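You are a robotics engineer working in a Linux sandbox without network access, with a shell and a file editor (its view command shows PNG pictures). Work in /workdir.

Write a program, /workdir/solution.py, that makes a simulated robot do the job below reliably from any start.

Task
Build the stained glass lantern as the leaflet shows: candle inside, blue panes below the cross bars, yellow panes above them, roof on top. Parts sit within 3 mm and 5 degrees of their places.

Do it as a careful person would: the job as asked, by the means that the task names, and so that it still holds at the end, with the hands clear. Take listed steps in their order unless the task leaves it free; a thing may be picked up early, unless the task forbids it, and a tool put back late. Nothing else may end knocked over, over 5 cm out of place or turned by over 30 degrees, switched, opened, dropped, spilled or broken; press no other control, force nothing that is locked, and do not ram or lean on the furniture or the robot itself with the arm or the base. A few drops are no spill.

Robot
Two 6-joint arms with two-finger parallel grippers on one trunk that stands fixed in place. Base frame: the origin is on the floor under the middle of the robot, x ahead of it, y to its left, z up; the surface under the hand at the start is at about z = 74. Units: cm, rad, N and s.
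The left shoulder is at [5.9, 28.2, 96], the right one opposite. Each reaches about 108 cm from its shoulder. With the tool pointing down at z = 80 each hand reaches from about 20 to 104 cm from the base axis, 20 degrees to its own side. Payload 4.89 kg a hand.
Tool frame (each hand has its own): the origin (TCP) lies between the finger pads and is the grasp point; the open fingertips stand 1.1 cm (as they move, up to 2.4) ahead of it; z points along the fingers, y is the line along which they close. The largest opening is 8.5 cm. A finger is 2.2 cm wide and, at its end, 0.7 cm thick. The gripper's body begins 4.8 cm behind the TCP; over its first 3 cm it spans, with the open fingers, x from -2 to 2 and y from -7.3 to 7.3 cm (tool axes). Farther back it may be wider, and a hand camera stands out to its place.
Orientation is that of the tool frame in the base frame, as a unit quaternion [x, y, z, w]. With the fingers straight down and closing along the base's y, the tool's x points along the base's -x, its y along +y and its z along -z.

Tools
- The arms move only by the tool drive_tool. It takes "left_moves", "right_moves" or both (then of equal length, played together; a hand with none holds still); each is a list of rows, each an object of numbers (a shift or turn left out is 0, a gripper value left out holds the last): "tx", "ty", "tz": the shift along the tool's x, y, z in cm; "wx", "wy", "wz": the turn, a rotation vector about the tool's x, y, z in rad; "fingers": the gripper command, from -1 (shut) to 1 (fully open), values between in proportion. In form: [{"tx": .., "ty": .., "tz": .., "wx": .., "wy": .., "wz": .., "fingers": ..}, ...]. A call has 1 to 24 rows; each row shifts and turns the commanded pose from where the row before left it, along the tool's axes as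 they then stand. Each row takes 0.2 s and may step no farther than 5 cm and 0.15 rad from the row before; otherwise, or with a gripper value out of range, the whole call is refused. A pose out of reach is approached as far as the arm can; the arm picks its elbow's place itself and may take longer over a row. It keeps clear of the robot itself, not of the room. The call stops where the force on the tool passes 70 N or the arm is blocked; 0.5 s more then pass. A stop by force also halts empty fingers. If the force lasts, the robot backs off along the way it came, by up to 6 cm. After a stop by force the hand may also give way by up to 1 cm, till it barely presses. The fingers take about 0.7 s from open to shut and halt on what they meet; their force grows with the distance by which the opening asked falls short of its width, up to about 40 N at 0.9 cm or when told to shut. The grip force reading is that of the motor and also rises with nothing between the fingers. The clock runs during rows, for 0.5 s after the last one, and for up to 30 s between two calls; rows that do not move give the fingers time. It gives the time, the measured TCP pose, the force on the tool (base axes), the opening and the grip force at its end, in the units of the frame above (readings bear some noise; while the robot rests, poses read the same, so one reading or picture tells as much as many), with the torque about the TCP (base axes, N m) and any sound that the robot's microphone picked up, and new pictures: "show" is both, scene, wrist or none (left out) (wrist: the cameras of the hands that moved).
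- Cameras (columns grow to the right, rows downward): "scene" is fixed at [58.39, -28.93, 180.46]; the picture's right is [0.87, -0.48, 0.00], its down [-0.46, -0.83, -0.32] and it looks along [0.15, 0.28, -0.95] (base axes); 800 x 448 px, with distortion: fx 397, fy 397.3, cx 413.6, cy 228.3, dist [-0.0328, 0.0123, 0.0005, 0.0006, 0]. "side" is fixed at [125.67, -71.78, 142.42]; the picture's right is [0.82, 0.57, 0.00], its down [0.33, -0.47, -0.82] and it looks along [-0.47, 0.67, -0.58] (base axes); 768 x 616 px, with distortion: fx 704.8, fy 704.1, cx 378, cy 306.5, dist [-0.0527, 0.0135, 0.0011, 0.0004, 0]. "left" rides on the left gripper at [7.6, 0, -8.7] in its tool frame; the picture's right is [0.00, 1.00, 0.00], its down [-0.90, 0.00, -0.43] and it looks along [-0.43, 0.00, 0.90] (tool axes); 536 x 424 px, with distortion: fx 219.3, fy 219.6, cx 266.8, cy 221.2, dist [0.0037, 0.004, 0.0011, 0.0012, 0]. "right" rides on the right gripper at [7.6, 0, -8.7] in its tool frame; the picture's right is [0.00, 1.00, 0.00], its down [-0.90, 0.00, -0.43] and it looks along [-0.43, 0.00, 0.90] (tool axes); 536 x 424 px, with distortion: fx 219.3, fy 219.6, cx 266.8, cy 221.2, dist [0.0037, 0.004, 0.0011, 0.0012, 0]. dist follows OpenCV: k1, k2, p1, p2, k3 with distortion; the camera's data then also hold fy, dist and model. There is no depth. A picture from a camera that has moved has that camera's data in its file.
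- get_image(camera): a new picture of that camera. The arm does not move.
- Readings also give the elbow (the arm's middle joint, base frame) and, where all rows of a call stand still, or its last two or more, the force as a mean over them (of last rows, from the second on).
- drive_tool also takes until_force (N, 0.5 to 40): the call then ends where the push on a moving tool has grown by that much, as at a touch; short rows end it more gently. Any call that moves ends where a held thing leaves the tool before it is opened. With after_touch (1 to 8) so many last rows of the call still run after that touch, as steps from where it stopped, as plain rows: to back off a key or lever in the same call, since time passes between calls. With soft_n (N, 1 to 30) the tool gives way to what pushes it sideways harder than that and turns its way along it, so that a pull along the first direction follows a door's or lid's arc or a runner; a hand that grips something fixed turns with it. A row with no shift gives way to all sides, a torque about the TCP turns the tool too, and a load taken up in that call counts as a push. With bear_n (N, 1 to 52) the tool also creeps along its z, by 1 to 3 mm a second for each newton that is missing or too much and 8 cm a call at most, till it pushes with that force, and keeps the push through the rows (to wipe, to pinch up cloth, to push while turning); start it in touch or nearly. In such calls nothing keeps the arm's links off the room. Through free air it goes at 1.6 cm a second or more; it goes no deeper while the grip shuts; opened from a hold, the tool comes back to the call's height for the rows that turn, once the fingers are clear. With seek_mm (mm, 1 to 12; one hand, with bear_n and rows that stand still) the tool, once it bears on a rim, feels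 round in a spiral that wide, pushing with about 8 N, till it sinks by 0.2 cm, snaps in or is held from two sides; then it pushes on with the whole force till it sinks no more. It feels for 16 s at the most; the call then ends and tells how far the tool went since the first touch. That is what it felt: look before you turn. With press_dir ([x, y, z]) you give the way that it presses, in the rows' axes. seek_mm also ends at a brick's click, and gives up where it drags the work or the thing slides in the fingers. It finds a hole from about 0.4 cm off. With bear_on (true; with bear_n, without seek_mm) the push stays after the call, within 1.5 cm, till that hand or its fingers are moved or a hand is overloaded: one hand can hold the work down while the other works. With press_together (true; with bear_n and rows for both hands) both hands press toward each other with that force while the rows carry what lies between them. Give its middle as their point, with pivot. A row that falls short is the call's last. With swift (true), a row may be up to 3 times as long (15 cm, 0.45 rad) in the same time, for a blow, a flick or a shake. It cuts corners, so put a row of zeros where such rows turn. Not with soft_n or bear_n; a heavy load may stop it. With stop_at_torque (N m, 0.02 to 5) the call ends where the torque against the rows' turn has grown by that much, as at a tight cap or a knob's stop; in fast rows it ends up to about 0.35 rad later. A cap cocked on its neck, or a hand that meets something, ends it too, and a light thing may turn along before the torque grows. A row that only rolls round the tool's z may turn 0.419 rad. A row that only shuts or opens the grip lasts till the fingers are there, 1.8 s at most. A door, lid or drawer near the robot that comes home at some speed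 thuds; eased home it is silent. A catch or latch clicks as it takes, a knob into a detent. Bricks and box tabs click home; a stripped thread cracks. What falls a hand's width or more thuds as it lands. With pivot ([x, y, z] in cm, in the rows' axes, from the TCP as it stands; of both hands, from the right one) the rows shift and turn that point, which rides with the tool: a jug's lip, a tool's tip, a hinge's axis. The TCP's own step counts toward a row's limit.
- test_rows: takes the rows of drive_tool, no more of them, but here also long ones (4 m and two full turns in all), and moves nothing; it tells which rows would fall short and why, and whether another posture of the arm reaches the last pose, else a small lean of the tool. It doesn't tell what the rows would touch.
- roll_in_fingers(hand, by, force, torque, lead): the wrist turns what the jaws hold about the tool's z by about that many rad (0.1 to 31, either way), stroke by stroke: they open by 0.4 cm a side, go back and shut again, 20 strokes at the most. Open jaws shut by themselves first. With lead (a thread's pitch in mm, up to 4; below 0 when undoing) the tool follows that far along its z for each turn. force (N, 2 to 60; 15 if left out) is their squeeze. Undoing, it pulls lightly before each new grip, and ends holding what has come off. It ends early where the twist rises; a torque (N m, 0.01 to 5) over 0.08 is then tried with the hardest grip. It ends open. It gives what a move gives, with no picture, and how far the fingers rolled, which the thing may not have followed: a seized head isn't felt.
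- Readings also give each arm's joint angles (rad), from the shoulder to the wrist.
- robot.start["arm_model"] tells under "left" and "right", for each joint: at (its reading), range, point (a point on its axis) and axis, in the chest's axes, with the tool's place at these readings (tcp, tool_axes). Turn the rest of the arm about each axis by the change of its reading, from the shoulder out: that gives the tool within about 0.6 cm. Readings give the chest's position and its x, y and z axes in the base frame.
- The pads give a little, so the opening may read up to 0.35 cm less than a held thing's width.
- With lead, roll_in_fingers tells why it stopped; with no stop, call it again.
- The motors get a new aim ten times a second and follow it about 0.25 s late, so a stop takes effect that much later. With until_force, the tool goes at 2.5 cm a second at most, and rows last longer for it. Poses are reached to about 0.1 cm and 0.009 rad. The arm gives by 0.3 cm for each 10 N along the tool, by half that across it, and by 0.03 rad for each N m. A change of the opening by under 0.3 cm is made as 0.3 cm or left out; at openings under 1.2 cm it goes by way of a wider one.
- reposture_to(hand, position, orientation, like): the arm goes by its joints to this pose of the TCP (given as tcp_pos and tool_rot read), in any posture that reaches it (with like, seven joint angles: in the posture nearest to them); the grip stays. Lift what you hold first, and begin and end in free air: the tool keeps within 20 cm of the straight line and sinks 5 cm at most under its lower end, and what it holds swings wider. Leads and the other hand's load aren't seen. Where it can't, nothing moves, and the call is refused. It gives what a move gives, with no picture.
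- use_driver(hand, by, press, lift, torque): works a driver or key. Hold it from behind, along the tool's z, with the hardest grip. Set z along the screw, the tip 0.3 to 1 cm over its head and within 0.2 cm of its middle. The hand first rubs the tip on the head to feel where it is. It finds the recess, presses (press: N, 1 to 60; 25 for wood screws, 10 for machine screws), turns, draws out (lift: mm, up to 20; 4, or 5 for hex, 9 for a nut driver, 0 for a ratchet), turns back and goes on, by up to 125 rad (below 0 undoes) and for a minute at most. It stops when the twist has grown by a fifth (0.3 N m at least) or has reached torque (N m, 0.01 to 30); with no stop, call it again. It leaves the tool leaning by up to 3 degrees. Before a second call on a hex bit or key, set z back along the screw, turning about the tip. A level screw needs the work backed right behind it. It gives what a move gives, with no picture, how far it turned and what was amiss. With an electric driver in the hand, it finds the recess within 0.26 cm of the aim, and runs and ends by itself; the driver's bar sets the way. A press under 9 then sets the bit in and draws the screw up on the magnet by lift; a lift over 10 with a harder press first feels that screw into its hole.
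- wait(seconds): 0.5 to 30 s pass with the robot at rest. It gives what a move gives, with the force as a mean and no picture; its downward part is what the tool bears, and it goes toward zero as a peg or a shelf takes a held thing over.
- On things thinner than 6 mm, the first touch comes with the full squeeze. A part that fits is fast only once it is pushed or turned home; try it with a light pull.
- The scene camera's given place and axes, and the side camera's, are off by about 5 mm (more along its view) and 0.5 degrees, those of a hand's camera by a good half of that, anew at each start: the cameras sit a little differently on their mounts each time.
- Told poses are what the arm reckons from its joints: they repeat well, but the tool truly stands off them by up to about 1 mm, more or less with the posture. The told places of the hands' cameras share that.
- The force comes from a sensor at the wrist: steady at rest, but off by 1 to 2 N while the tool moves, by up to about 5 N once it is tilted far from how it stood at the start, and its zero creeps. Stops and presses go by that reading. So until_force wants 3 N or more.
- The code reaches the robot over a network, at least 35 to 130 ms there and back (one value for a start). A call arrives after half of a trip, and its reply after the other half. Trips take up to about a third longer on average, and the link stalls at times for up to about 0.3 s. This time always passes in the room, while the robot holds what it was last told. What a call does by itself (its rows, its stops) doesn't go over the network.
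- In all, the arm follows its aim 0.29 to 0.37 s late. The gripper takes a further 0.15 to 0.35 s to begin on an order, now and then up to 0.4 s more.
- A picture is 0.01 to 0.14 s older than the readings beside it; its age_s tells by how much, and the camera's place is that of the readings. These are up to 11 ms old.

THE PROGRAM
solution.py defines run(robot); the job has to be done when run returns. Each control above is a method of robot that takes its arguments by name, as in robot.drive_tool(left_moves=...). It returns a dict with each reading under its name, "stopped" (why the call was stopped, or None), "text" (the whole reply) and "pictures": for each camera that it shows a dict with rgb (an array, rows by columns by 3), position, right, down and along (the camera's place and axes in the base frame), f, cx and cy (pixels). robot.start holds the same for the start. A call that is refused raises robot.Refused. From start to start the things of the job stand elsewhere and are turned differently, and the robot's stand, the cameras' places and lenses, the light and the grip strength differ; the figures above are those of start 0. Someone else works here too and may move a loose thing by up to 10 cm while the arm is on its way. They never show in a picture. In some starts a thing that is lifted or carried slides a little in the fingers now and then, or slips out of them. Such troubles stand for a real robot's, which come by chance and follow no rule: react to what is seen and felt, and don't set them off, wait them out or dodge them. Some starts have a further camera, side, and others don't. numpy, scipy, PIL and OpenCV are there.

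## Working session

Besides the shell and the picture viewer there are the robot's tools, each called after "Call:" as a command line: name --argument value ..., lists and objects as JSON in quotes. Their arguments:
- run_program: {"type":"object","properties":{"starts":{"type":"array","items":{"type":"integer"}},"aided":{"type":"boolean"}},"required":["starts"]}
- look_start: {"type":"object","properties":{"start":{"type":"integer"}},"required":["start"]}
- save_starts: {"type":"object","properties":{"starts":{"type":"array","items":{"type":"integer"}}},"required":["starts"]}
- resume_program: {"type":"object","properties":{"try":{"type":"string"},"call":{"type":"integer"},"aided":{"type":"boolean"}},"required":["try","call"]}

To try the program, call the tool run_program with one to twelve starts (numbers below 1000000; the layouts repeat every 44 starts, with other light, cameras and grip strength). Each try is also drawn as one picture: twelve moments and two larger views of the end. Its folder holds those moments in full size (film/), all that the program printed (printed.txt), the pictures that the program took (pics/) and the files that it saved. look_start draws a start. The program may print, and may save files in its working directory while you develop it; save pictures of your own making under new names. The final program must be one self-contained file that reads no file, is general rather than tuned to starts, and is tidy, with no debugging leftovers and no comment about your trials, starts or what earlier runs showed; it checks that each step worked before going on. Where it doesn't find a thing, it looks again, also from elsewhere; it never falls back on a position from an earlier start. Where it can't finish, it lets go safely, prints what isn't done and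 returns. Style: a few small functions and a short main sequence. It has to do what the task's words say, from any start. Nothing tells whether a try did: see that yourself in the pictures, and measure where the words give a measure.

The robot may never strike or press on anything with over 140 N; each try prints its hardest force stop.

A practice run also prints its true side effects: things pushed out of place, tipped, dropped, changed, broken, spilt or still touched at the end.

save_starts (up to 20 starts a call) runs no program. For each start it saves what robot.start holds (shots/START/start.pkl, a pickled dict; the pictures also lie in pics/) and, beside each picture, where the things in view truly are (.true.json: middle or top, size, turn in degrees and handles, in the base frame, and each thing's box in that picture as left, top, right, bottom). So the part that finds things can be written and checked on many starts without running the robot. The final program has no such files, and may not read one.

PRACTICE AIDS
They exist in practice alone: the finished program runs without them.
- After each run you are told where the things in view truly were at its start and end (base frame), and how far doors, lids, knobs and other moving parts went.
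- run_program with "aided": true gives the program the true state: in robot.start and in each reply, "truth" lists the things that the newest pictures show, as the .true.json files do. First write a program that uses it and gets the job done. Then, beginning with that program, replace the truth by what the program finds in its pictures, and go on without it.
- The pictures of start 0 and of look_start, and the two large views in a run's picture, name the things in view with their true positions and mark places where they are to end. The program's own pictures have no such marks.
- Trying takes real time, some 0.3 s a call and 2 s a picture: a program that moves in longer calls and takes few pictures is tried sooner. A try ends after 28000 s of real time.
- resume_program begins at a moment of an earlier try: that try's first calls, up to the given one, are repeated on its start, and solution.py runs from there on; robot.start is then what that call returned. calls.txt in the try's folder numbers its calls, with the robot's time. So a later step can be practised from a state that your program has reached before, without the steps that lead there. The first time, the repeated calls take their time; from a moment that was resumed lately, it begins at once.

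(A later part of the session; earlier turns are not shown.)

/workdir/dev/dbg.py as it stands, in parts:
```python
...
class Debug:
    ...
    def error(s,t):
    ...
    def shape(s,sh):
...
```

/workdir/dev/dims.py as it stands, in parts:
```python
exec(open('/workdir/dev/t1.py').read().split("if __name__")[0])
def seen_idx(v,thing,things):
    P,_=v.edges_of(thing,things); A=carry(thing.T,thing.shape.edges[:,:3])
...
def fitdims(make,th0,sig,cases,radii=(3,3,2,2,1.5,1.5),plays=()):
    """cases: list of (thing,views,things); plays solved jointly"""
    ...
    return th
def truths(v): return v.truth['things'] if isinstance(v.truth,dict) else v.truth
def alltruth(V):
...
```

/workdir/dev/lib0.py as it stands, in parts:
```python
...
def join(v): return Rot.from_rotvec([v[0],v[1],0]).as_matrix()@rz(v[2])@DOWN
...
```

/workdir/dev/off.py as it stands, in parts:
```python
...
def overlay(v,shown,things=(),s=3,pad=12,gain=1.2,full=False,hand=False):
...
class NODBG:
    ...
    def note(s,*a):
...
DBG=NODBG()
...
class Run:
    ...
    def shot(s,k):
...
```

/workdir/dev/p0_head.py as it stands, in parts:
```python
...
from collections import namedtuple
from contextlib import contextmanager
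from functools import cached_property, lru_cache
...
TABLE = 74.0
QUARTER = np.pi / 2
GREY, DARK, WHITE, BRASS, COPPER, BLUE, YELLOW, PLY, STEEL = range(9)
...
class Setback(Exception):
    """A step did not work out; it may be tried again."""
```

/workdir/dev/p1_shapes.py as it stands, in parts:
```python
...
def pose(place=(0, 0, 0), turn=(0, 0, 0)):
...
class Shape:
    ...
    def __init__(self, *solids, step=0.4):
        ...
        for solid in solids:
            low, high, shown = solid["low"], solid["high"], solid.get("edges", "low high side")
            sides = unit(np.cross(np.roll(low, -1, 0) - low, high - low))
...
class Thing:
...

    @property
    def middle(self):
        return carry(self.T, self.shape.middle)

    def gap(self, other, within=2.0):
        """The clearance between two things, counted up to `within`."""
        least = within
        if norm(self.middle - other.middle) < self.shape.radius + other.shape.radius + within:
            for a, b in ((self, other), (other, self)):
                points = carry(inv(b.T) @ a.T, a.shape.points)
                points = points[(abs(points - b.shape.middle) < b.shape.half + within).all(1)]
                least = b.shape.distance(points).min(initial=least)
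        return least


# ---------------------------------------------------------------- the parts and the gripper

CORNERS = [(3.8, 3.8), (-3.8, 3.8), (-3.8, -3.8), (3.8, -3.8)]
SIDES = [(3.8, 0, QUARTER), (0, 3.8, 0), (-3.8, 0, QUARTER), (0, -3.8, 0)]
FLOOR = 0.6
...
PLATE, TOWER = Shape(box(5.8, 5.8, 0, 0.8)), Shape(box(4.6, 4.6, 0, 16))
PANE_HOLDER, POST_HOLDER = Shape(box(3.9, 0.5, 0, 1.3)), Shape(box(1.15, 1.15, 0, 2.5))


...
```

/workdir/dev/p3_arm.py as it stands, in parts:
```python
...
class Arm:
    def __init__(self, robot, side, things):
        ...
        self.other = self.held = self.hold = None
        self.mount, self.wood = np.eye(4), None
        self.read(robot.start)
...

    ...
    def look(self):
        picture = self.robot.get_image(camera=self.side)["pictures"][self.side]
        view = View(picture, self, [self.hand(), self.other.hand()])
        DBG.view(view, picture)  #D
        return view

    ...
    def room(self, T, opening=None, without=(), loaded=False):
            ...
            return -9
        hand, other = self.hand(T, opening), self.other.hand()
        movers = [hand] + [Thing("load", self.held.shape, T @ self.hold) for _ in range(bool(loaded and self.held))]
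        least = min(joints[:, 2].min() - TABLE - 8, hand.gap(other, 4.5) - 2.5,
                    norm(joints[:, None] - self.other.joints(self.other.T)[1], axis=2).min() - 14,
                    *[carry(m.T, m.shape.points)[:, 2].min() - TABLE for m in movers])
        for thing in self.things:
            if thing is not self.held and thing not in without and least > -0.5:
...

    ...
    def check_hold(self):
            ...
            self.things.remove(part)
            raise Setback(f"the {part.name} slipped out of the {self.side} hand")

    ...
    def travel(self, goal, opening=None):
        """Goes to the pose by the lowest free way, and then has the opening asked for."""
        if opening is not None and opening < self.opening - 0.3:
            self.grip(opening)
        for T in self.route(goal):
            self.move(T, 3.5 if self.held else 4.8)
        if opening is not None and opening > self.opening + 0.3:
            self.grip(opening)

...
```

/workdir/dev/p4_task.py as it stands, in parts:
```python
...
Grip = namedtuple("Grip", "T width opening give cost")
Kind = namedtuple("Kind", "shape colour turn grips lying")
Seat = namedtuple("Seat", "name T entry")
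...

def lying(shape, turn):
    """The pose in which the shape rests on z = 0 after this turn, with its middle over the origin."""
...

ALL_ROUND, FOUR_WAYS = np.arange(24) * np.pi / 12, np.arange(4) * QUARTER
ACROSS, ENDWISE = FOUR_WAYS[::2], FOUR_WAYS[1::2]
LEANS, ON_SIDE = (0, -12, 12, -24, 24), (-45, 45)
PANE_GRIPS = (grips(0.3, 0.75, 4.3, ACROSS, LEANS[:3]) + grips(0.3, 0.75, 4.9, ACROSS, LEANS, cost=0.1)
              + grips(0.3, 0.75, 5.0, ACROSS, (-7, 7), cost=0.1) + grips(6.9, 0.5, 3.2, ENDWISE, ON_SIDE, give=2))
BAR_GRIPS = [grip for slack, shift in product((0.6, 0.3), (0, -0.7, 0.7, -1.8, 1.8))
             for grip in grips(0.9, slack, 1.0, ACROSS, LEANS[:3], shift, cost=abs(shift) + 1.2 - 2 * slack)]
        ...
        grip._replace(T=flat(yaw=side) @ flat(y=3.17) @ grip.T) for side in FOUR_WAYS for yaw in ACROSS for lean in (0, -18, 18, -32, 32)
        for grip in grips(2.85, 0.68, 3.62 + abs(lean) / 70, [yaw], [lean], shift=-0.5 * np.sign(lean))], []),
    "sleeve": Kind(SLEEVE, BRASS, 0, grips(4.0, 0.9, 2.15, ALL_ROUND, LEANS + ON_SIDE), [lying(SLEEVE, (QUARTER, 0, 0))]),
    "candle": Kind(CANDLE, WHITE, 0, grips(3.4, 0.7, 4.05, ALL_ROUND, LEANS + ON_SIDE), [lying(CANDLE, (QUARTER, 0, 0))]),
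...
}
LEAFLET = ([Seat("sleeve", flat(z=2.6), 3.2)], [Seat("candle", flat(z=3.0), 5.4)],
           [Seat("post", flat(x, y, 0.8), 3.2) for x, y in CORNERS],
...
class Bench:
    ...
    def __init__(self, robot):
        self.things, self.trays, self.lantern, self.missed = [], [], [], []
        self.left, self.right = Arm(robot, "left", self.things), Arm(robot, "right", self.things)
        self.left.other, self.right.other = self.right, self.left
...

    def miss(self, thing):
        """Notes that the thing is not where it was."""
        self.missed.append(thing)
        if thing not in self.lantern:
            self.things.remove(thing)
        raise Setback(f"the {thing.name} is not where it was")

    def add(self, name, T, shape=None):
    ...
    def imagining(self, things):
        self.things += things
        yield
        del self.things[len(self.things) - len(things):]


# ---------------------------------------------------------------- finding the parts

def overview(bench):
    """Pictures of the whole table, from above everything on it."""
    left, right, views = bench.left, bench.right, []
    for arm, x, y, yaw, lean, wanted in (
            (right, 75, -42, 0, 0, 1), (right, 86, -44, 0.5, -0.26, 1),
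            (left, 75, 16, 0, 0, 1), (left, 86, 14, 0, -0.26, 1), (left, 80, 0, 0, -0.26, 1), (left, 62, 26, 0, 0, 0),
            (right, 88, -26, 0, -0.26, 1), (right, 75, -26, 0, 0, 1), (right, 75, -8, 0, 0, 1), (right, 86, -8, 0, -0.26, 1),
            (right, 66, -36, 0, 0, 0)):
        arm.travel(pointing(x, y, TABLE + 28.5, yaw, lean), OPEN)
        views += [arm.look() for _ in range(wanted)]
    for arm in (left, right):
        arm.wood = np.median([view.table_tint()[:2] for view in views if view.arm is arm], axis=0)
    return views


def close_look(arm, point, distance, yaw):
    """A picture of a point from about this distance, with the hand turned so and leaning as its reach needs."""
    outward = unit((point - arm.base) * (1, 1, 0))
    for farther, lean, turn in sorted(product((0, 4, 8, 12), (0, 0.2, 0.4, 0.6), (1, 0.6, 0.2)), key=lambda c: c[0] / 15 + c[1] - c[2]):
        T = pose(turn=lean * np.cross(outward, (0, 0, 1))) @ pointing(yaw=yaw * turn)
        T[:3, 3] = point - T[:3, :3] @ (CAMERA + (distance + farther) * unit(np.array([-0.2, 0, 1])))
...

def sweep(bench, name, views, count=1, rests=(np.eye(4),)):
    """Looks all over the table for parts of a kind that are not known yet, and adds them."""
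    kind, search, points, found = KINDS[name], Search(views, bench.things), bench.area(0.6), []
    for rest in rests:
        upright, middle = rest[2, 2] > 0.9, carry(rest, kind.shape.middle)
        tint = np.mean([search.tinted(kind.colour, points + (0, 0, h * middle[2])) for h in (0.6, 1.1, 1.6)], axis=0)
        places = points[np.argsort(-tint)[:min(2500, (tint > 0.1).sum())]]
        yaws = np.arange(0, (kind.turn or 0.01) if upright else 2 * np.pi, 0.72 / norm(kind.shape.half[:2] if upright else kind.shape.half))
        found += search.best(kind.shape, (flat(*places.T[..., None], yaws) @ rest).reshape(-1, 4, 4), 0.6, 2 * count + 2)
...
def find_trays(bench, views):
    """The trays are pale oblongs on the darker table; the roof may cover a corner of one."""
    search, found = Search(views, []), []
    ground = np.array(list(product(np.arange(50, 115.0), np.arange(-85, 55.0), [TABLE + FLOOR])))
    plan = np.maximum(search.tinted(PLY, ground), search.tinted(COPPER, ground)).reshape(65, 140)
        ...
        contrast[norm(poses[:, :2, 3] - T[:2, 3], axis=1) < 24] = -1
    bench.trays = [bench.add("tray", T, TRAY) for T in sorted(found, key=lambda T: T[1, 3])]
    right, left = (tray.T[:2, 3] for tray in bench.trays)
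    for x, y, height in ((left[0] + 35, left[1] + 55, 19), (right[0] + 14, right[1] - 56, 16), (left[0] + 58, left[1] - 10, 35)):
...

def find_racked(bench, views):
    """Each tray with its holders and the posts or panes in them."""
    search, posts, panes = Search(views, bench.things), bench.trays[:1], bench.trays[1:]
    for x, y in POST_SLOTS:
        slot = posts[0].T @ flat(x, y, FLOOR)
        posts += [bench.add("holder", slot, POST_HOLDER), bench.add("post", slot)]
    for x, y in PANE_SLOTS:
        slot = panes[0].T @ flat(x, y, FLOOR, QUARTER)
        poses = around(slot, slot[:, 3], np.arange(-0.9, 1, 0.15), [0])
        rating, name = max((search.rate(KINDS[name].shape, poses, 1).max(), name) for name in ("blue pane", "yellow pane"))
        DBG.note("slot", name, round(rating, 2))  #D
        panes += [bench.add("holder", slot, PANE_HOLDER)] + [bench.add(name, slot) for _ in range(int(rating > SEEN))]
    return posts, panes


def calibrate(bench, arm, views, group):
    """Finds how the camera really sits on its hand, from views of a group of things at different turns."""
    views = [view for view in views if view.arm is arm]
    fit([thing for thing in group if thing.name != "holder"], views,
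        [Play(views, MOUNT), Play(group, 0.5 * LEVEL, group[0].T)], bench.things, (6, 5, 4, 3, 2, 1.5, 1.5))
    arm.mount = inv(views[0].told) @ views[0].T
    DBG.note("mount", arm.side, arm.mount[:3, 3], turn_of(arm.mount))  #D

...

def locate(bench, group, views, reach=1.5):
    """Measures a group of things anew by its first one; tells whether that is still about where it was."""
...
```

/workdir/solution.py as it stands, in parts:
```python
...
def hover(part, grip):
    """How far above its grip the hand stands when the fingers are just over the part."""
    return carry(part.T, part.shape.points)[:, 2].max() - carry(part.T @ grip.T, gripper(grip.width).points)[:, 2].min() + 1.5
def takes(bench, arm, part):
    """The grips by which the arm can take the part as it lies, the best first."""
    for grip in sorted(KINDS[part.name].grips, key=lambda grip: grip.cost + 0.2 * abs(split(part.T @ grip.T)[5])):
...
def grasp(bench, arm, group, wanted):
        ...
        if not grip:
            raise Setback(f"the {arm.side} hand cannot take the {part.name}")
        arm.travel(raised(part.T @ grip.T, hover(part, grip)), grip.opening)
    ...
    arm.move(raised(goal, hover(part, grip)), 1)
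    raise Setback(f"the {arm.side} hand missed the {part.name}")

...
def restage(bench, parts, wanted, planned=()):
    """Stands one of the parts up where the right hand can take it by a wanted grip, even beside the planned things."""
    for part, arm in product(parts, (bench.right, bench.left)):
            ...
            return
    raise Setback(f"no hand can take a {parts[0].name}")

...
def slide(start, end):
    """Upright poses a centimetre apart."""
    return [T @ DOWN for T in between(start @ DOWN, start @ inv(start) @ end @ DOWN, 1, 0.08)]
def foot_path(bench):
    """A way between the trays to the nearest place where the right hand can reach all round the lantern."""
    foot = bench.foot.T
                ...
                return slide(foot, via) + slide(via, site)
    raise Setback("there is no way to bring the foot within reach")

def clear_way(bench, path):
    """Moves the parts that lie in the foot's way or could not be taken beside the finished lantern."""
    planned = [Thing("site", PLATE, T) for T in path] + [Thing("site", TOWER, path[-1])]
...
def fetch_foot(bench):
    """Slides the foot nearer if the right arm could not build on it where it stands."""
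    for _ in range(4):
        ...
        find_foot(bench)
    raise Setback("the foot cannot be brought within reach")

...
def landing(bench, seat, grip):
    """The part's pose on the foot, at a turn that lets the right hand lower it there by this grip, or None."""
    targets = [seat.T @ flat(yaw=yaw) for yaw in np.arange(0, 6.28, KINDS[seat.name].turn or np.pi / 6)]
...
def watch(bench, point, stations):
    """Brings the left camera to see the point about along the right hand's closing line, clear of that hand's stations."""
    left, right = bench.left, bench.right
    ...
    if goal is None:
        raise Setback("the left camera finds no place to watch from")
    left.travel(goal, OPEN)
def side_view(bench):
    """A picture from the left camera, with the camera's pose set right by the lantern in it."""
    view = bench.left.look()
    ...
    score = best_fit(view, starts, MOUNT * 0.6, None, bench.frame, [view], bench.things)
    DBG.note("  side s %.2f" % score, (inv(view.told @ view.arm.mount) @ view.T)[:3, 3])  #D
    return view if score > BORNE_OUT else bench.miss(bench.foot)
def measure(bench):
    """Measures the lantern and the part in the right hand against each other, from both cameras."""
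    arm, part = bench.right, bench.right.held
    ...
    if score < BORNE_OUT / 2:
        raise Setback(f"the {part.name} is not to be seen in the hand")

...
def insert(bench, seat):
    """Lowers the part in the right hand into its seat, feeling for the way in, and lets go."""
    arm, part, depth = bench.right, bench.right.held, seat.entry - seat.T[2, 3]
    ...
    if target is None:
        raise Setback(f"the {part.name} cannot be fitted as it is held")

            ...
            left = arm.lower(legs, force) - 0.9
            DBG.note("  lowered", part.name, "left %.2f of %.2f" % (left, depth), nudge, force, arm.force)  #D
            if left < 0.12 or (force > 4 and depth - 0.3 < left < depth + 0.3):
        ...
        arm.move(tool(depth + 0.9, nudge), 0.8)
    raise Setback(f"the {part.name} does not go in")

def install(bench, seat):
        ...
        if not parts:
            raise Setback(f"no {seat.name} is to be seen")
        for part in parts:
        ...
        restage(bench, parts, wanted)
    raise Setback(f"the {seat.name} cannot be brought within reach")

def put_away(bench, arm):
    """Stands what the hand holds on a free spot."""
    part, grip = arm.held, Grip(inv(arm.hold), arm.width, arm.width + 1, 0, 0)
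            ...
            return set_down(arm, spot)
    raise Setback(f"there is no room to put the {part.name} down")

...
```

View /tmp/a.png

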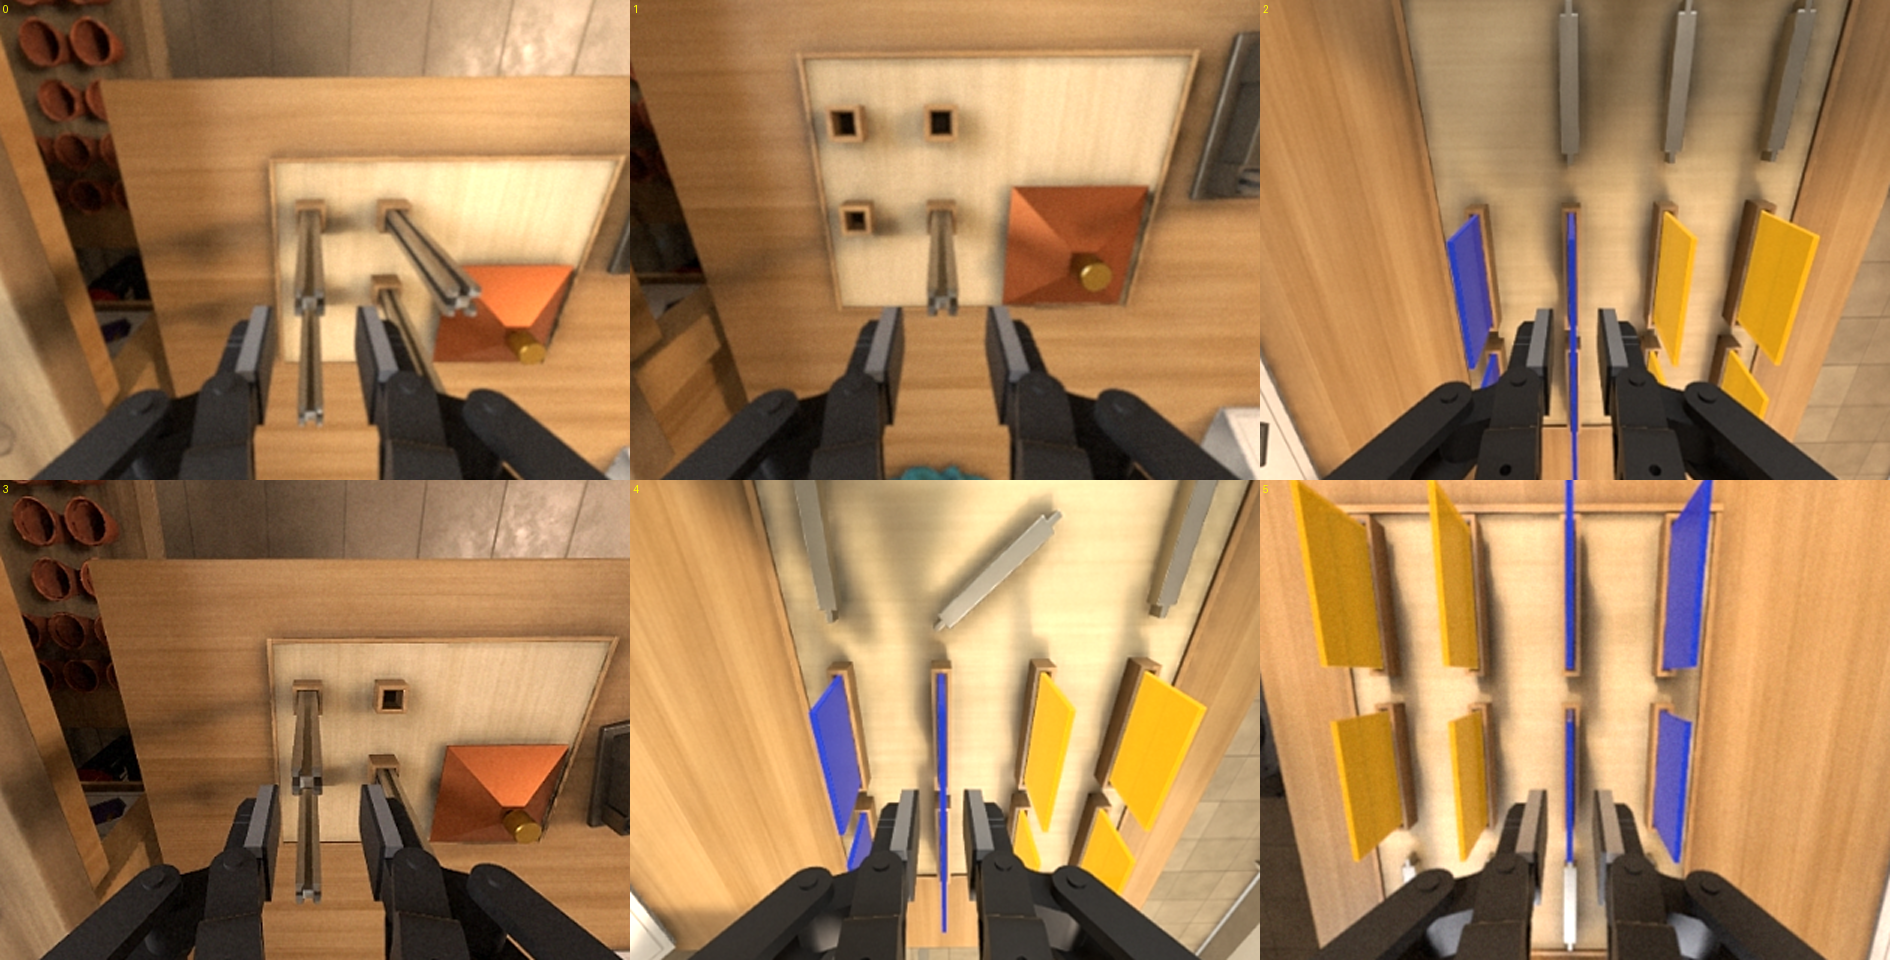

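```bash
cd /workdir/dev; cat > d2.py <<'E'
from off import *
src=open('dims.py').read(); exec(src[src.index('def seen_idx'):src.index('def truths')])
DBG.verbose=False
def rack(things,lan,which):
    tray=[t for t in things if t.name=='tray'][which]; H=[t for t in things if t.name=='holder' and (t.shape is PANE_HOLDER)==bool(which)]
    G=[tray]+H
    for t in things:
        if t not in lan and (t.name=='post' or 'pane' in t.name):
            for h in H:
                if norm(h.T[:2,3]-t.T[:2,3])<1 and abs(t.T[2,3]-74.6)<.3: t.T=h.T.copy(); G.append(t)
    return G
cases={0:[],1:[]}
for st in (0,1,2,5,7,8,12,13,15):
    r=Run(f'010_start{st}')
    for k,s in enumerate(r.shots):
        if s[2] in('locate post','locate blue pane'):
            tag,V,things,shown,lan=r.shot(k); w=int('pane' in tag); G=rack(things,lan,w)
            if shown[0] not in G: continue
            S=[t for t in G if t.name!='holder']
            sc=best_fit(G,[flat(x,y) for x,y in((.3,0),(-.3,0),(0,.3),(0,-.3))],.2*LEVEL,G[0].T,S,V,things)
            print(st,s[1],tag,round(sc,2),round(support(G[:1],V,things),2),round(support(shown,V,things),2),round(support([t for t in G if t.name=='holder'],V,things),2))
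            if sc>.3: cases[w]+=[(t,V,things) for t in G if t.name=='holder']
fitdims(lambda a,h,b: Shape(box(a,a,0,h,edges='high side'),box(b,b,1,h,edges='high',hollow=True)),[1.1,2.4,.75],[.2,.5,.1],cases[0])
fitdims(lambda a,b,h: Shape(box(a,b,0,h,edges='high side')),[3.85,.5,1.3],[.2,.2,.4],cases[1])
ims=[overlay(c[1][0],[x[0] for x in cases[w] if x[1] is c[1]],c[2],s=4) for w in(0,1) for c in cases[w][8::40][:3]]
mont(ims,'/tmp/a.png',3,.7)
E
time python d2.py
```

```text
0 92 locate post 0.69 0.6 0.72 0.49
0 114 locate post 0.72 0.66 0.67 0.49
0 133 locate post 0.66 0.69 0.66 0.49
0 153 locate post 0.73 0.69 0.73 0.42
0 173 locate blue pane 0.61 0.38 0.54 0.65
0 197 locate blue pane 0.59 0.4 0.56 0.53
0 200 locate blue pane 0.61 0.72 0.69 0.53
0 202 locate blue pane 0.67 0.65 0.66 0.45
0 238 locate blue pane 0.56 0.78 0.5 0.44
0 274 locate blue pane 0.5 0.53 0.3 0.33
1 80 locate post 0.62 0.54 0.63 0.47
1 100 locate post 0.62 0.48 0.61 0.44
1 122 locate post 0.57 0.53 0.64 0.36
1 143 locate post 0.6 0.45 0.71 0.38
1 163 locate blue pane 0.57 0.54 0.64 0.52
1 186 locate blue pane 0.49 0.42 0.6 0.41
1 221 locate blue pane 0.54 0.6 0.66 0.37
1 343 locate blue pane 0.47 0.42 0.14 0.31
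2 94 locate post 0.65 0.51 0.71 0.52
2 113 locate post 0.72 0.65 0.65 0.39
2 136 locate post 0.64 0.66 0.62 0.46
2 157 locate post 0.7 0.74 0.64 0.35
2 180 locate blue pane 0.56 0.65 0.54 0.5
2 201 locate blue pane 0.48 0.39 0.39 0.47
2 235 locate blue pane 0.52 0.58 0.66 0.57
5 74 locate post 0.66 0.52 0.68 0.46
5 97 locate post 0.7 0.52 0.73 0.47
5 116 locate post 0.64 0.58 0.69 0.51
5 136 locate post 0.64 0.57 0.69 0.48
5 159 locate blue pane 0.69 0.57 0.68 0.61
5 195 locate blue pane 0.46 0.29 0.52 0.2
5 231 locate blue pane 0.57 0.64 0.58 0.33
7 92 locate post 0.63 0.49 0.65 0.44
7 114 locate post 0.73 0.57 0.77 0.49
7 136 locate post 0.6 0.53 0.69 0.46
7 161 locate post 0.61 0.54 0.67 0.33
7 182 locate blue pane 0.53 0.5 0.38 0.5
7 217 locate blue pane 0.47 0.29 0.72 0.23
7 254 locate blue pane 0.49 0.56 0.52 0.32
8 121 locate post 0.69 0.55 0.71 0.57
8 141 locate post 0.75 0.6 0.75 0.48
8 162 locate post 0.69 0.63 0.76 0.53
8 183 locate post 0.7 0.67 0.71 0.43
8 203 locate blue pane 0.64 0.46 0.65 0.61
8 224 locate blue pane 0.73 0.47 0.79 0.56
8 258 locate blue pane 0.57 0.41 0.47 0.53
8 401 locate blue pane 0.6 0.48 0.55 0.52
12 93 locate post 0.67 0.69 0.68 0.44
12 115 locate post 0.71 0.56 0.71 0.5
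12 135 locate post 0.63 0.63 0.75 0.39
12 156 locate post 0.68 0.63 0.71 0.48
12 176 locate blue pane 0.67 0.61 0.67 0.45
12 214 locate blue pane 0.5 0.52 0.61 0.42
12 253 locate blue pane 0.59 0.54 0.71 0.41
12 291 locate blue pane 0.55 0.58 0.54 0.39
13 93 locate post 0.61 0.49 0.65 0.42
13 112 locate post 0.65 0.51 0.66 0.37
13 133 locate post 0.58 0.43 0.71 0.39
13 152 locate post 0.68 0.63 0.7 0.4
13 174 locate blue pane 0.53 0.45 0.64 0.47
13 196 locate blue pane 0.55 0.49 0.57 0.49
13 228 locate blue pane 0.49 0.31 0.51 0.5
13 273 locate blue pane 0.46 0.45 0.24 0.34
15 91 locate post 0.63 0.55 0.56 0.46
15 111 locate post 0.61 0.43 0.62 0.41
15 196 locate post 0.55 0.5 0.59 0.35
15 216 locate post 0.56 0.52 0.59 0.37
15 262 locate blue pane 0.57 0.61 0.63 0.42
15 299 locate blue pane 0.61 0.71 0.69 0.5
dims [1.189 2.066 0.771] 
  +- [0.002 0.011 0.004] med 0.35796185582876205
dims [3.855 0.5   1.395] 
  +- [0.003 0.2   0.003] med 0.3907861188054085
real	0m19.792s
user	0m19.883s
sys	0m0.416s
```

View /tmp/a.png

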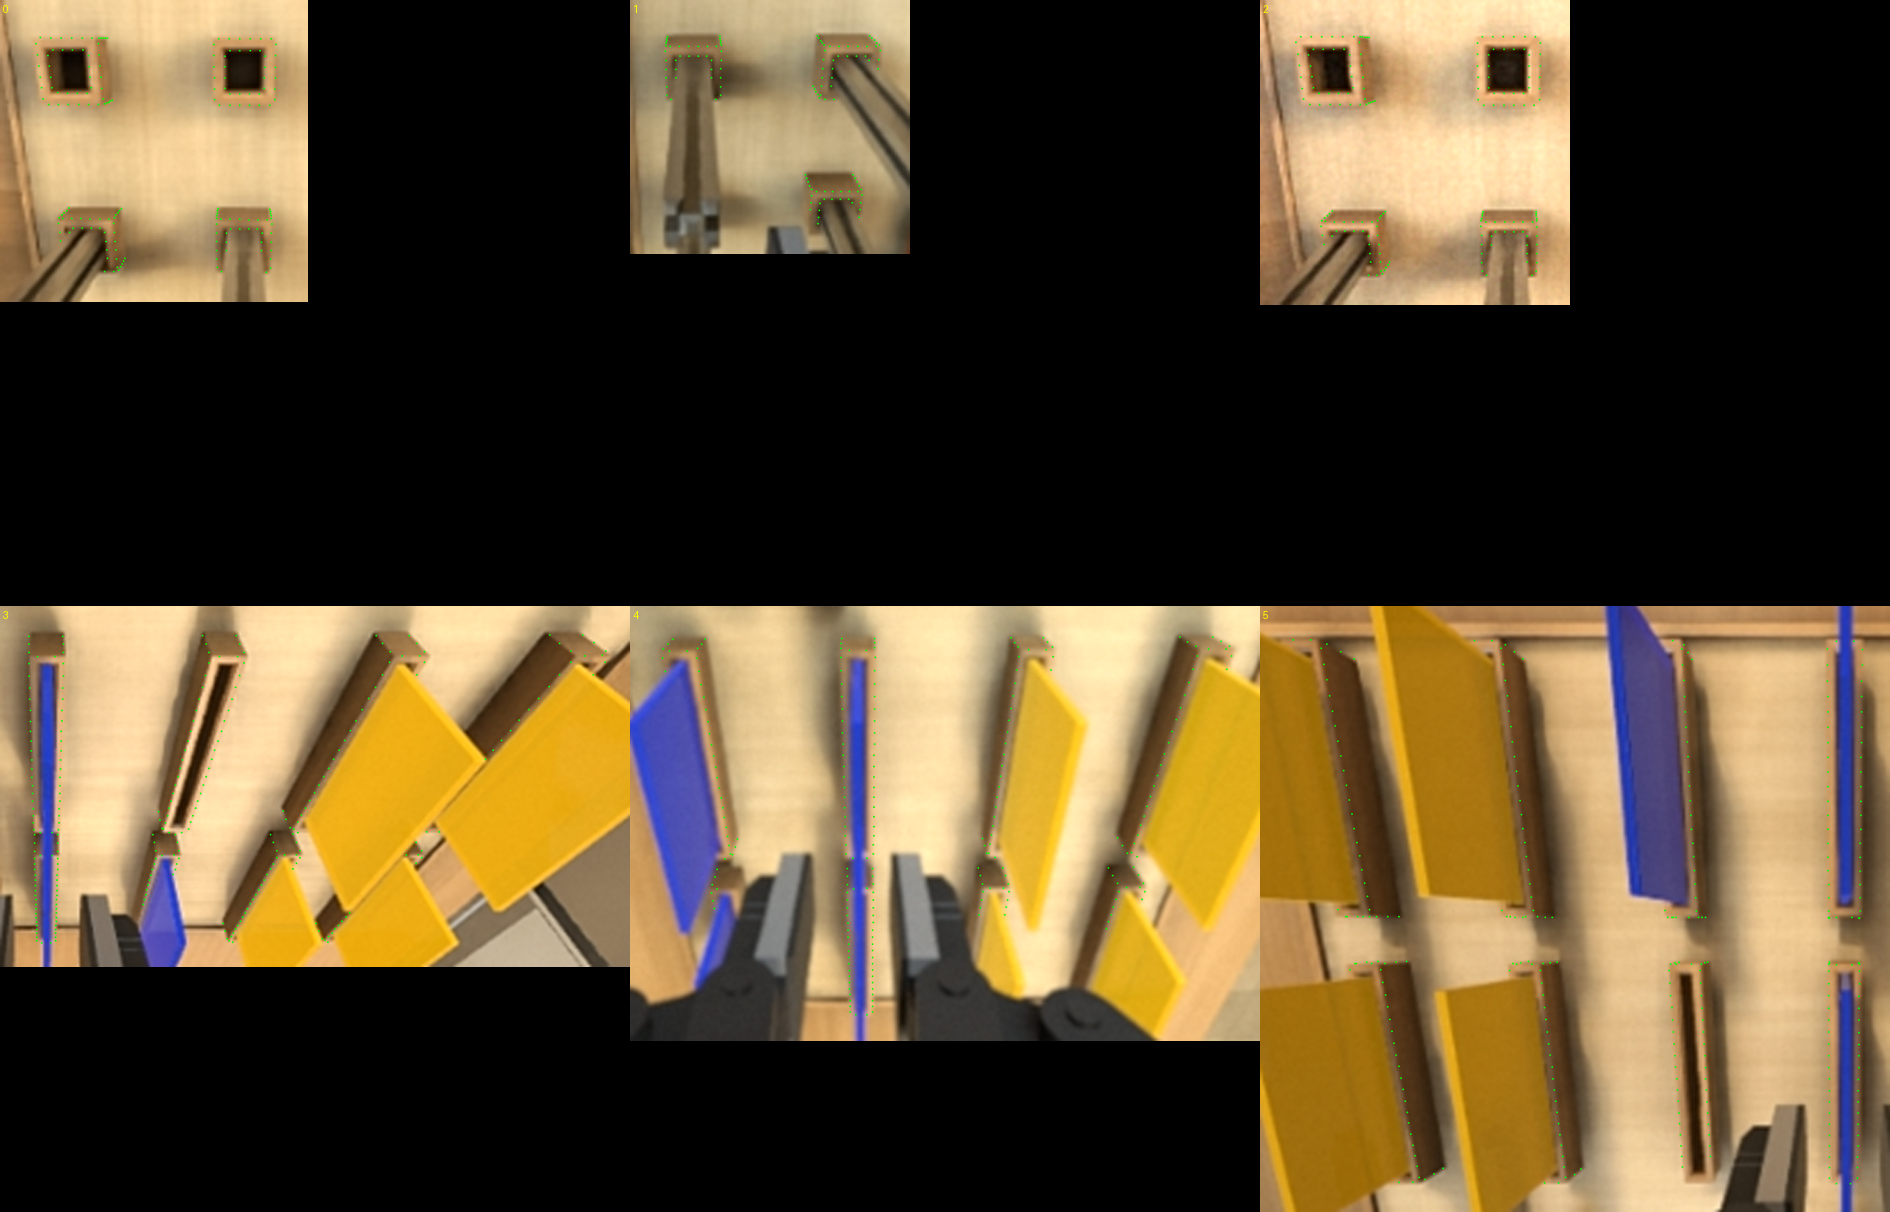

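```bash
cd /workdir/dev; python - <<'E'
def sub(f,pairs):
    s=open(f).read()
    for a,b in pairs:
        assert s.count(a)==1,(f,a,s.count(a))
        s=s.replace(a,b)
    open(f,'w').write(s)
def cut(f,a,b,new):
    s=open(f).read(); i=s.index(a); j=s.index(b,i) if b else len(s)
    open(f,'w').write(s[:i]+new+s[j:])
sub('p0_head.py',[('''    """A step did not work out; it may be tried again."""
''','''    """A step did not work out; it may be tried again."""


class Lost(Setback):
    """Something is not where it was; the table has to be looked over anew."""
''')])
sub('p1_shapes.py',[('''PANE_HOLDER, POST_HOLDER = Shape(box(3.9, 0.5, 0, 1.3)), Shape(box(1.15, 1.15, 0, 2.5))
''','''PANE_HOLDER = Shape(box(3.85, 0.5, 0, 1.4, edges="high side"))
POST_HOLDER = Shape(box(1.19, 1.19, 0, 2.05, edges="high side"), box(0.77, 0.77, 1, 2.05, edges="high", hollow=True))
''')])
sub('p3_arm.py',[
('''        hand, other = self.hand(T, opening), self.other.hand()
        movers = [hand] + [Thing("load", self.held.shape, T @ self.hold) for _ in range(bool(loaded and self.held))]
        least = min(joints[:, 2].min() - TABLE - 8, hand.gap(other, 4.5) - 2.5,
                    norm(joints[:, None] - self.other.joints(self.other.T)[1], axis=2).min() - 14,
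                    *[carry(m.T, m.shape.points)[:, 2].min() - TABLE for m in movers])
''','''        movers = [self.hand(T, opening)]
        if loaded and self.held:
            movers.append(Thing("load", self.held.shape, T @ self.hold))
        least = min(2, joints[:, 2].min() - TABLE - 8, *[mover.bottom - TABLE for mover in movers])
        if self.other not in without:
            other = self.other.hand()
            least = min(least, movers[0].gap(other, 4.5) - 2.5, movers[-1].gap(other),
                        norm(joints[:, None] - self.other.joints(self.other.T)[1], axis=2).min() - 14)
'''),
('raise Setback(f"the {part.name} slipped','raise Lost(f"the {part.name} slipped'),
('''        """Goes to the pose by the lowest free way, and then has the opening asked for."""
        if opening is not None and opening < self.opening - 0.3:
            self.grip(opening)
''','''        """Goes to the pose by a free way; an empty hand then has the opening asked for."""
        change = 0 if self.held or opening is None else opening - self.opening
        if change < -0.3:
            self.grip(opening)
'''),
("        if opening is not None and opening > self.opening + 0.3:","        if change > 0.3:"),
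('''        view = View(picture, self, [self.hand(), self.other.hand()])
''','''        view = View(picture, self, [self.hand(), self.other.hand()])
'''),
])
sub('p1_shapes.py',[('''    def gap(self, other, within=2.0):''','''    @property
    def bottom(self):
        return (self.shape.points @ self.T[2, :3]).min() + self.T[2, 3]

    @property
    def top(self):
        return (self.shape.points @ self.T[2, :3]).max() + self.T[2, 3]

    def gap(self, other, within=2.0):''')])

f='p4_task.py'
sub(f,[('"shape colour turn grips lying"','"shape colour turn grips steady"')])
cut(f,'def lying(','ALL_ROUND,','''def lying(shape):
    """The pose in which the shape lies on its side on z = 0, with its middle over the origin."""
    points = carry(pose(turn=(QUARTER, 0, 0)), shape.points)
    return pose((*-points.mean(0)[:2], -points[:, 2].min()), (QUARTER, 0, 0))


''')
cut(f,'LEANS, ON_SIDE','BAR_GRIPS = ','''LEANS, SLANTED, ON_SIDE = (0, -12, 12, -24, 24), (-45, 45), (-90, 90)
PANE_GRIPS = (grips(0.3, 0.75, 4.3, ACROSS, LEANS[:3]) + grips(0.3, 0.75, 4.9, ACROSS, LEANS, cost=0.1)
              + grips(0.3, 0.75, 5.0, ACROSS, (-7, 7), cost=0.1) + grips(0.3, 0.75, 4.3, ACROSS, (0,), -0.4, cost=0.2)
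              + grips(0.3, 0.75, 4.3, ACROSS, (-45, -55), -2.7) + grips(6.9, 0.5, 2.7, ENDWISE, ON_SIDE, give=1.3))
POST_GRIPS = grips(1.4, 0.9, 11.8, FOUR_WAYS, (0,))
POST_GRIPS += [grip for height in (7.5, 4, 10.5) for grip in grips(1.4, 0.7, height, FOUR_WAYS, ON_SIDE, give=1.0)]
''')
cut(f,'    "sleeve": Kind','LEAFLET = ','''    "sleeve": Kind(SLEEVE, BRASS, 0, grips(4.0, 0.9, 2.15, ALL_ROUND, LEANS + SLANTED), True),
    "candle": Kind(CANDLE, WHITE, 0, grips(3.4, 0.7, 4.05, ALL_ROUND, LEANS + SLANTED), True),
    "post": Kind(POST, STEEL, QUARTER, POST_GRIPS, False),
    "blue pane": Kind(PANES[BLUE], BLUE, np.pi, PANE_GRIPS, False),
    "yellow pane": Kind(PANES[YELLOW], YELLOW, np.pi, PANE_GRIPS, False),
    "cross bar": Kind(BAR, GREY, np.pi, BAR_GRIPS, True),
    "roof": Kind(ROOF, COPPER, QUARTER, grips(2.1, 1.0, 5.3, ALL_ROUND, LEANS[:3]), True),
}
''')
sub(f,[("shift=-0.5 * np.sign(lean))], []),","shift=-0.5 * np.sign(lean))], True),"),
('''        self.things, self.trays, self.lantern, self.missed = [], [], [], []
''','''        self.things, self.racks, self.lantern, self.missed = [], [], [], []
        self.surveys, self.sure = 0, False
'''),
('''    def miss(self, thing):
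        """Notes that the thing is not where it was."""
        self.missed.append(thing)
        if thing not in self.lantern:
            self.things.remove(thing)
        raise Setback(f"the {thing.name} is not where it was")
''','''    @property
    def trays(self):
        return [rack[0] for rack in self.racks]

    @property
    def held(self):
        return [arm.held for arm in (self.left, self.right) if arm.held]

    def group(self, thing):
        """The thing and all that moves with it."""
        return next((group for group in (self.lantern, *self.racks) if thing in group), [thing])

    def lacking(self, name):
        return sum(seat.name == name for step in LEAFLET for seat in step) - sum(thing.name == name for thing in self.things)

    def miss(self, thing):
        self.missed.append(Thing(thing.name, thing.shape, thing.T))
        raise Lost(f"the {thing.name} is not where it was")
'''),
('''        self.things += things
        yield
        del self.things[len(self.things) - len(things):]
''','''        self.things += things
        try:
            yield
        finally:
            del self.things[len(self.things) - len(things):]
'''),
])
cut(f,'def overview','def close_look','''def overview(bench):
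    """Pictures of the whole table from above everything on it, each time from other places."""
    left, right, views = bench.left, bench.right, []
    dx, dy, turn = ((0, 0, 0), (-3, 4, 0.3), (-1, -4, -0.25))[bench.surveys % 3]
    for arm, x, y, yaw, lean, wanted in (
            (right, 75, -42, 0, 0, 1), (right, 86, -44, 0.5, -0.26, 1),
            (left, 75, 16, 0, 0, 1), (left, 86, 14, 0, -0.26, 1), (left, 80, 0, 0, -0.26, 1), (left, 62, 26, 0, 0, 0),
            (right, 88, -26, 0, -0.26, 1), (right, 75, -26, 0, 0, 1), (right, 75, -8, 0, 0, 1), (right, 86, -8, 0, -0.26, 1),
            (right, 66, -36, 0, 0, 0)):
        arm.travel(pointing(x + dx, y + dy, TABLE + 28.5, yaw + turn, lean), OPEN)
        if wanted:
            views.append(arm.look())
            views[-1].hands += [Thing(part.name, part.shape, part.T) for part in bench.held]
    for arm in (left, right):
        arm.wood = np.median([view.table_tint()[:2] for view in views if view.arm is arm], axis=0)
    bench.surveys += 1
    return views


''')
sub(f,[('''def sweep(bench, name, views, count=1, rests=(np.eye(4),)):
    """Looks all over the table for parts of a kind that are not known yet, and adds them."""
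    kind, search, points, found = KINDS[name], Search(views, bench.things), bench.area(0.6), []
    for rest in rests:
''','''def sweep(bench, name, views, count):
    """Looks all over the table for parts of a kind that are not known yet, and adds them."""
    kind, search, points, found = KINDS[name], Search(views, bench.things), bench.area(0.6), []
    rests = [np.eye(4)] + [lying(kind.shape)] * (bench.surveys > 1 and name not in ("foot", "roof", "cross bar"))
    for rest in rests * (count > 0):
'''),
("norm(kind.shape.half[:2] if upright else kind.shape.half))","(norm(kind.shape.half[:2]) if upright else kind.shape.radius))"),
('''    bench.trays = [bench.add("tray", T, TRAY) for T in sorted(found, key=lambda T: T[1, 3])]
''','''    bench.things[:] = bench.lantern + bench.held
    bench.racks = [[bench.add("tray", T, TRAY)] for T in sorted(found, key=lambda T: T[1, 3])]
'''),
("    search, found = Search(views, []), []\n    ground","    search, found = Search(views, bench.lantern), []\n    ground"),
])
cut(f,'def find_racked','def calibrate','''def find_racked(bench, views):
    """The holders on each tray, and the posts or panes that stand in them."""
    search = Search(views, bench.things)
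    for rack, slots, yaw, holder, names in ((bench.racks[0], POST_SLOTS, 0, POST_HOLDER, ["post"]),
                                            (bench.racks[1], PANE_SLOTS, QUARTER, PANE_HOLDER, ["blue pane", "yellow pane"])):
        slots = [rack[0].T @ flat(x, y, FLOOR, yaw) for x, y in slots]
        rack += [bench.add("holder", slot, holder) for slot in slots]
        changes = around(np.eye(4), rack[0].middle, np.arange(-0.9, 1, 0.15), np.arange(-2, 3) * 0.015)
        ratings = np.array([[search.rate(KINDS[name].shape, changes @ slot, 1) for name in names] for slot in slots])
        best = ratings.max(1).sum(0).argmax()
        DBG.note("slots", ratings[..., best].T)  #D
        for slot, rating in sorted(zip(slots, ratings[..., best]), key=lambda pair: -pair[1].max()):
            if rating.max() > SEEN and bench.lacking(names[rating.argmax()]):
                rack.append(bench.add(names[rating.argmax()], slot))
        best_fit(rack, changes[best, None], 0.3 * LEVEL, rack[0].T, rack, views, bench.things)


''')
sub(f,[('''    fit([thing for thing in group if thing.name != "holder"], views,
        [Play(views, MOUNT), Play(group, 0.5 * LEVEL, group[0].T)], bench.things, (6, 5, 4, 3, 2, 1.5, 1.5))
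''','''    fit([thing for thing in group if thing.name != "holder"], views,
        [Play(views, MOUNT), Play(group, 0.5 * LEVEL, group[0].T)], bench.things, (6, 5, 4, 3, 2, 1.5, 1.5))
''')])
cut(f,'def locate','',''' def locate(bench, thing, views, reach=1.5):
    """Measures anew where a thing stands, with all that moves with it; tells whether it is still about there."""
    group, eye = bench.group(thing), views[0].T[:3, 3]
    search = Search(views, [t for t in bench.things if t not in group and t.name != "surroundings"
                            and norm(t.middle - eye) < norm(thing.middle - eye) + 0.5])
    size = norm(group[0].shape.half[:2])
    turns = np.arange(-3, 3.1) * 0.25 / size if KINDS[thing.name].turn or thing.T[2, 2] < 0.9 else [0]
    changes = around(np.eye(4), thing.middle, np.arange(-reach, reach + 0.01, 0.15), turns)
    moves = np.c_[changes[:, :2] @ np.r_[thing.middle, 1] - thing.middle[:2], changes[:, 1, 0] * size]
    rating = sum(search.rate(t.shape, changes @ t.T, 1.2) for t in group if t.name in KINDS) * (1 - 0.1 * norm(moves, axis=1))
    before = thing.T  #D
    score = best_fit(group, changes[peaks(rating, moves, 4, 0.35)], 0.2 * LEVEL, flat(*thing.middle), group, views, bench.things)
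    own = support(bench.frame if group is bench.lantern else [thing], views, bench.things)
    DBG.note("  locate", thing.name, "s %.2f %.2f" % (score, own), "at", thing.middle, "moved", (inv(before) @ thing.T)[:3, 3], "%.3f" % turn_of(thing.T @ inv(before))[2], DBG.error(thing))  #D
    DBG.shot("locate " + thing.name, views, [thing], bench)  #D
    return own > BORNE_OUT


def search_foot(bench, views):
    """Puts the lantern where the pictures show a foot."""
    built = bench.lantern
    bench.things[:] = [thing for thing in bench.things if thing not in built]
    for found in sweep(bench, "foot", views, 1):
        bench.things.remove(found)
        built += [found][len(built):]
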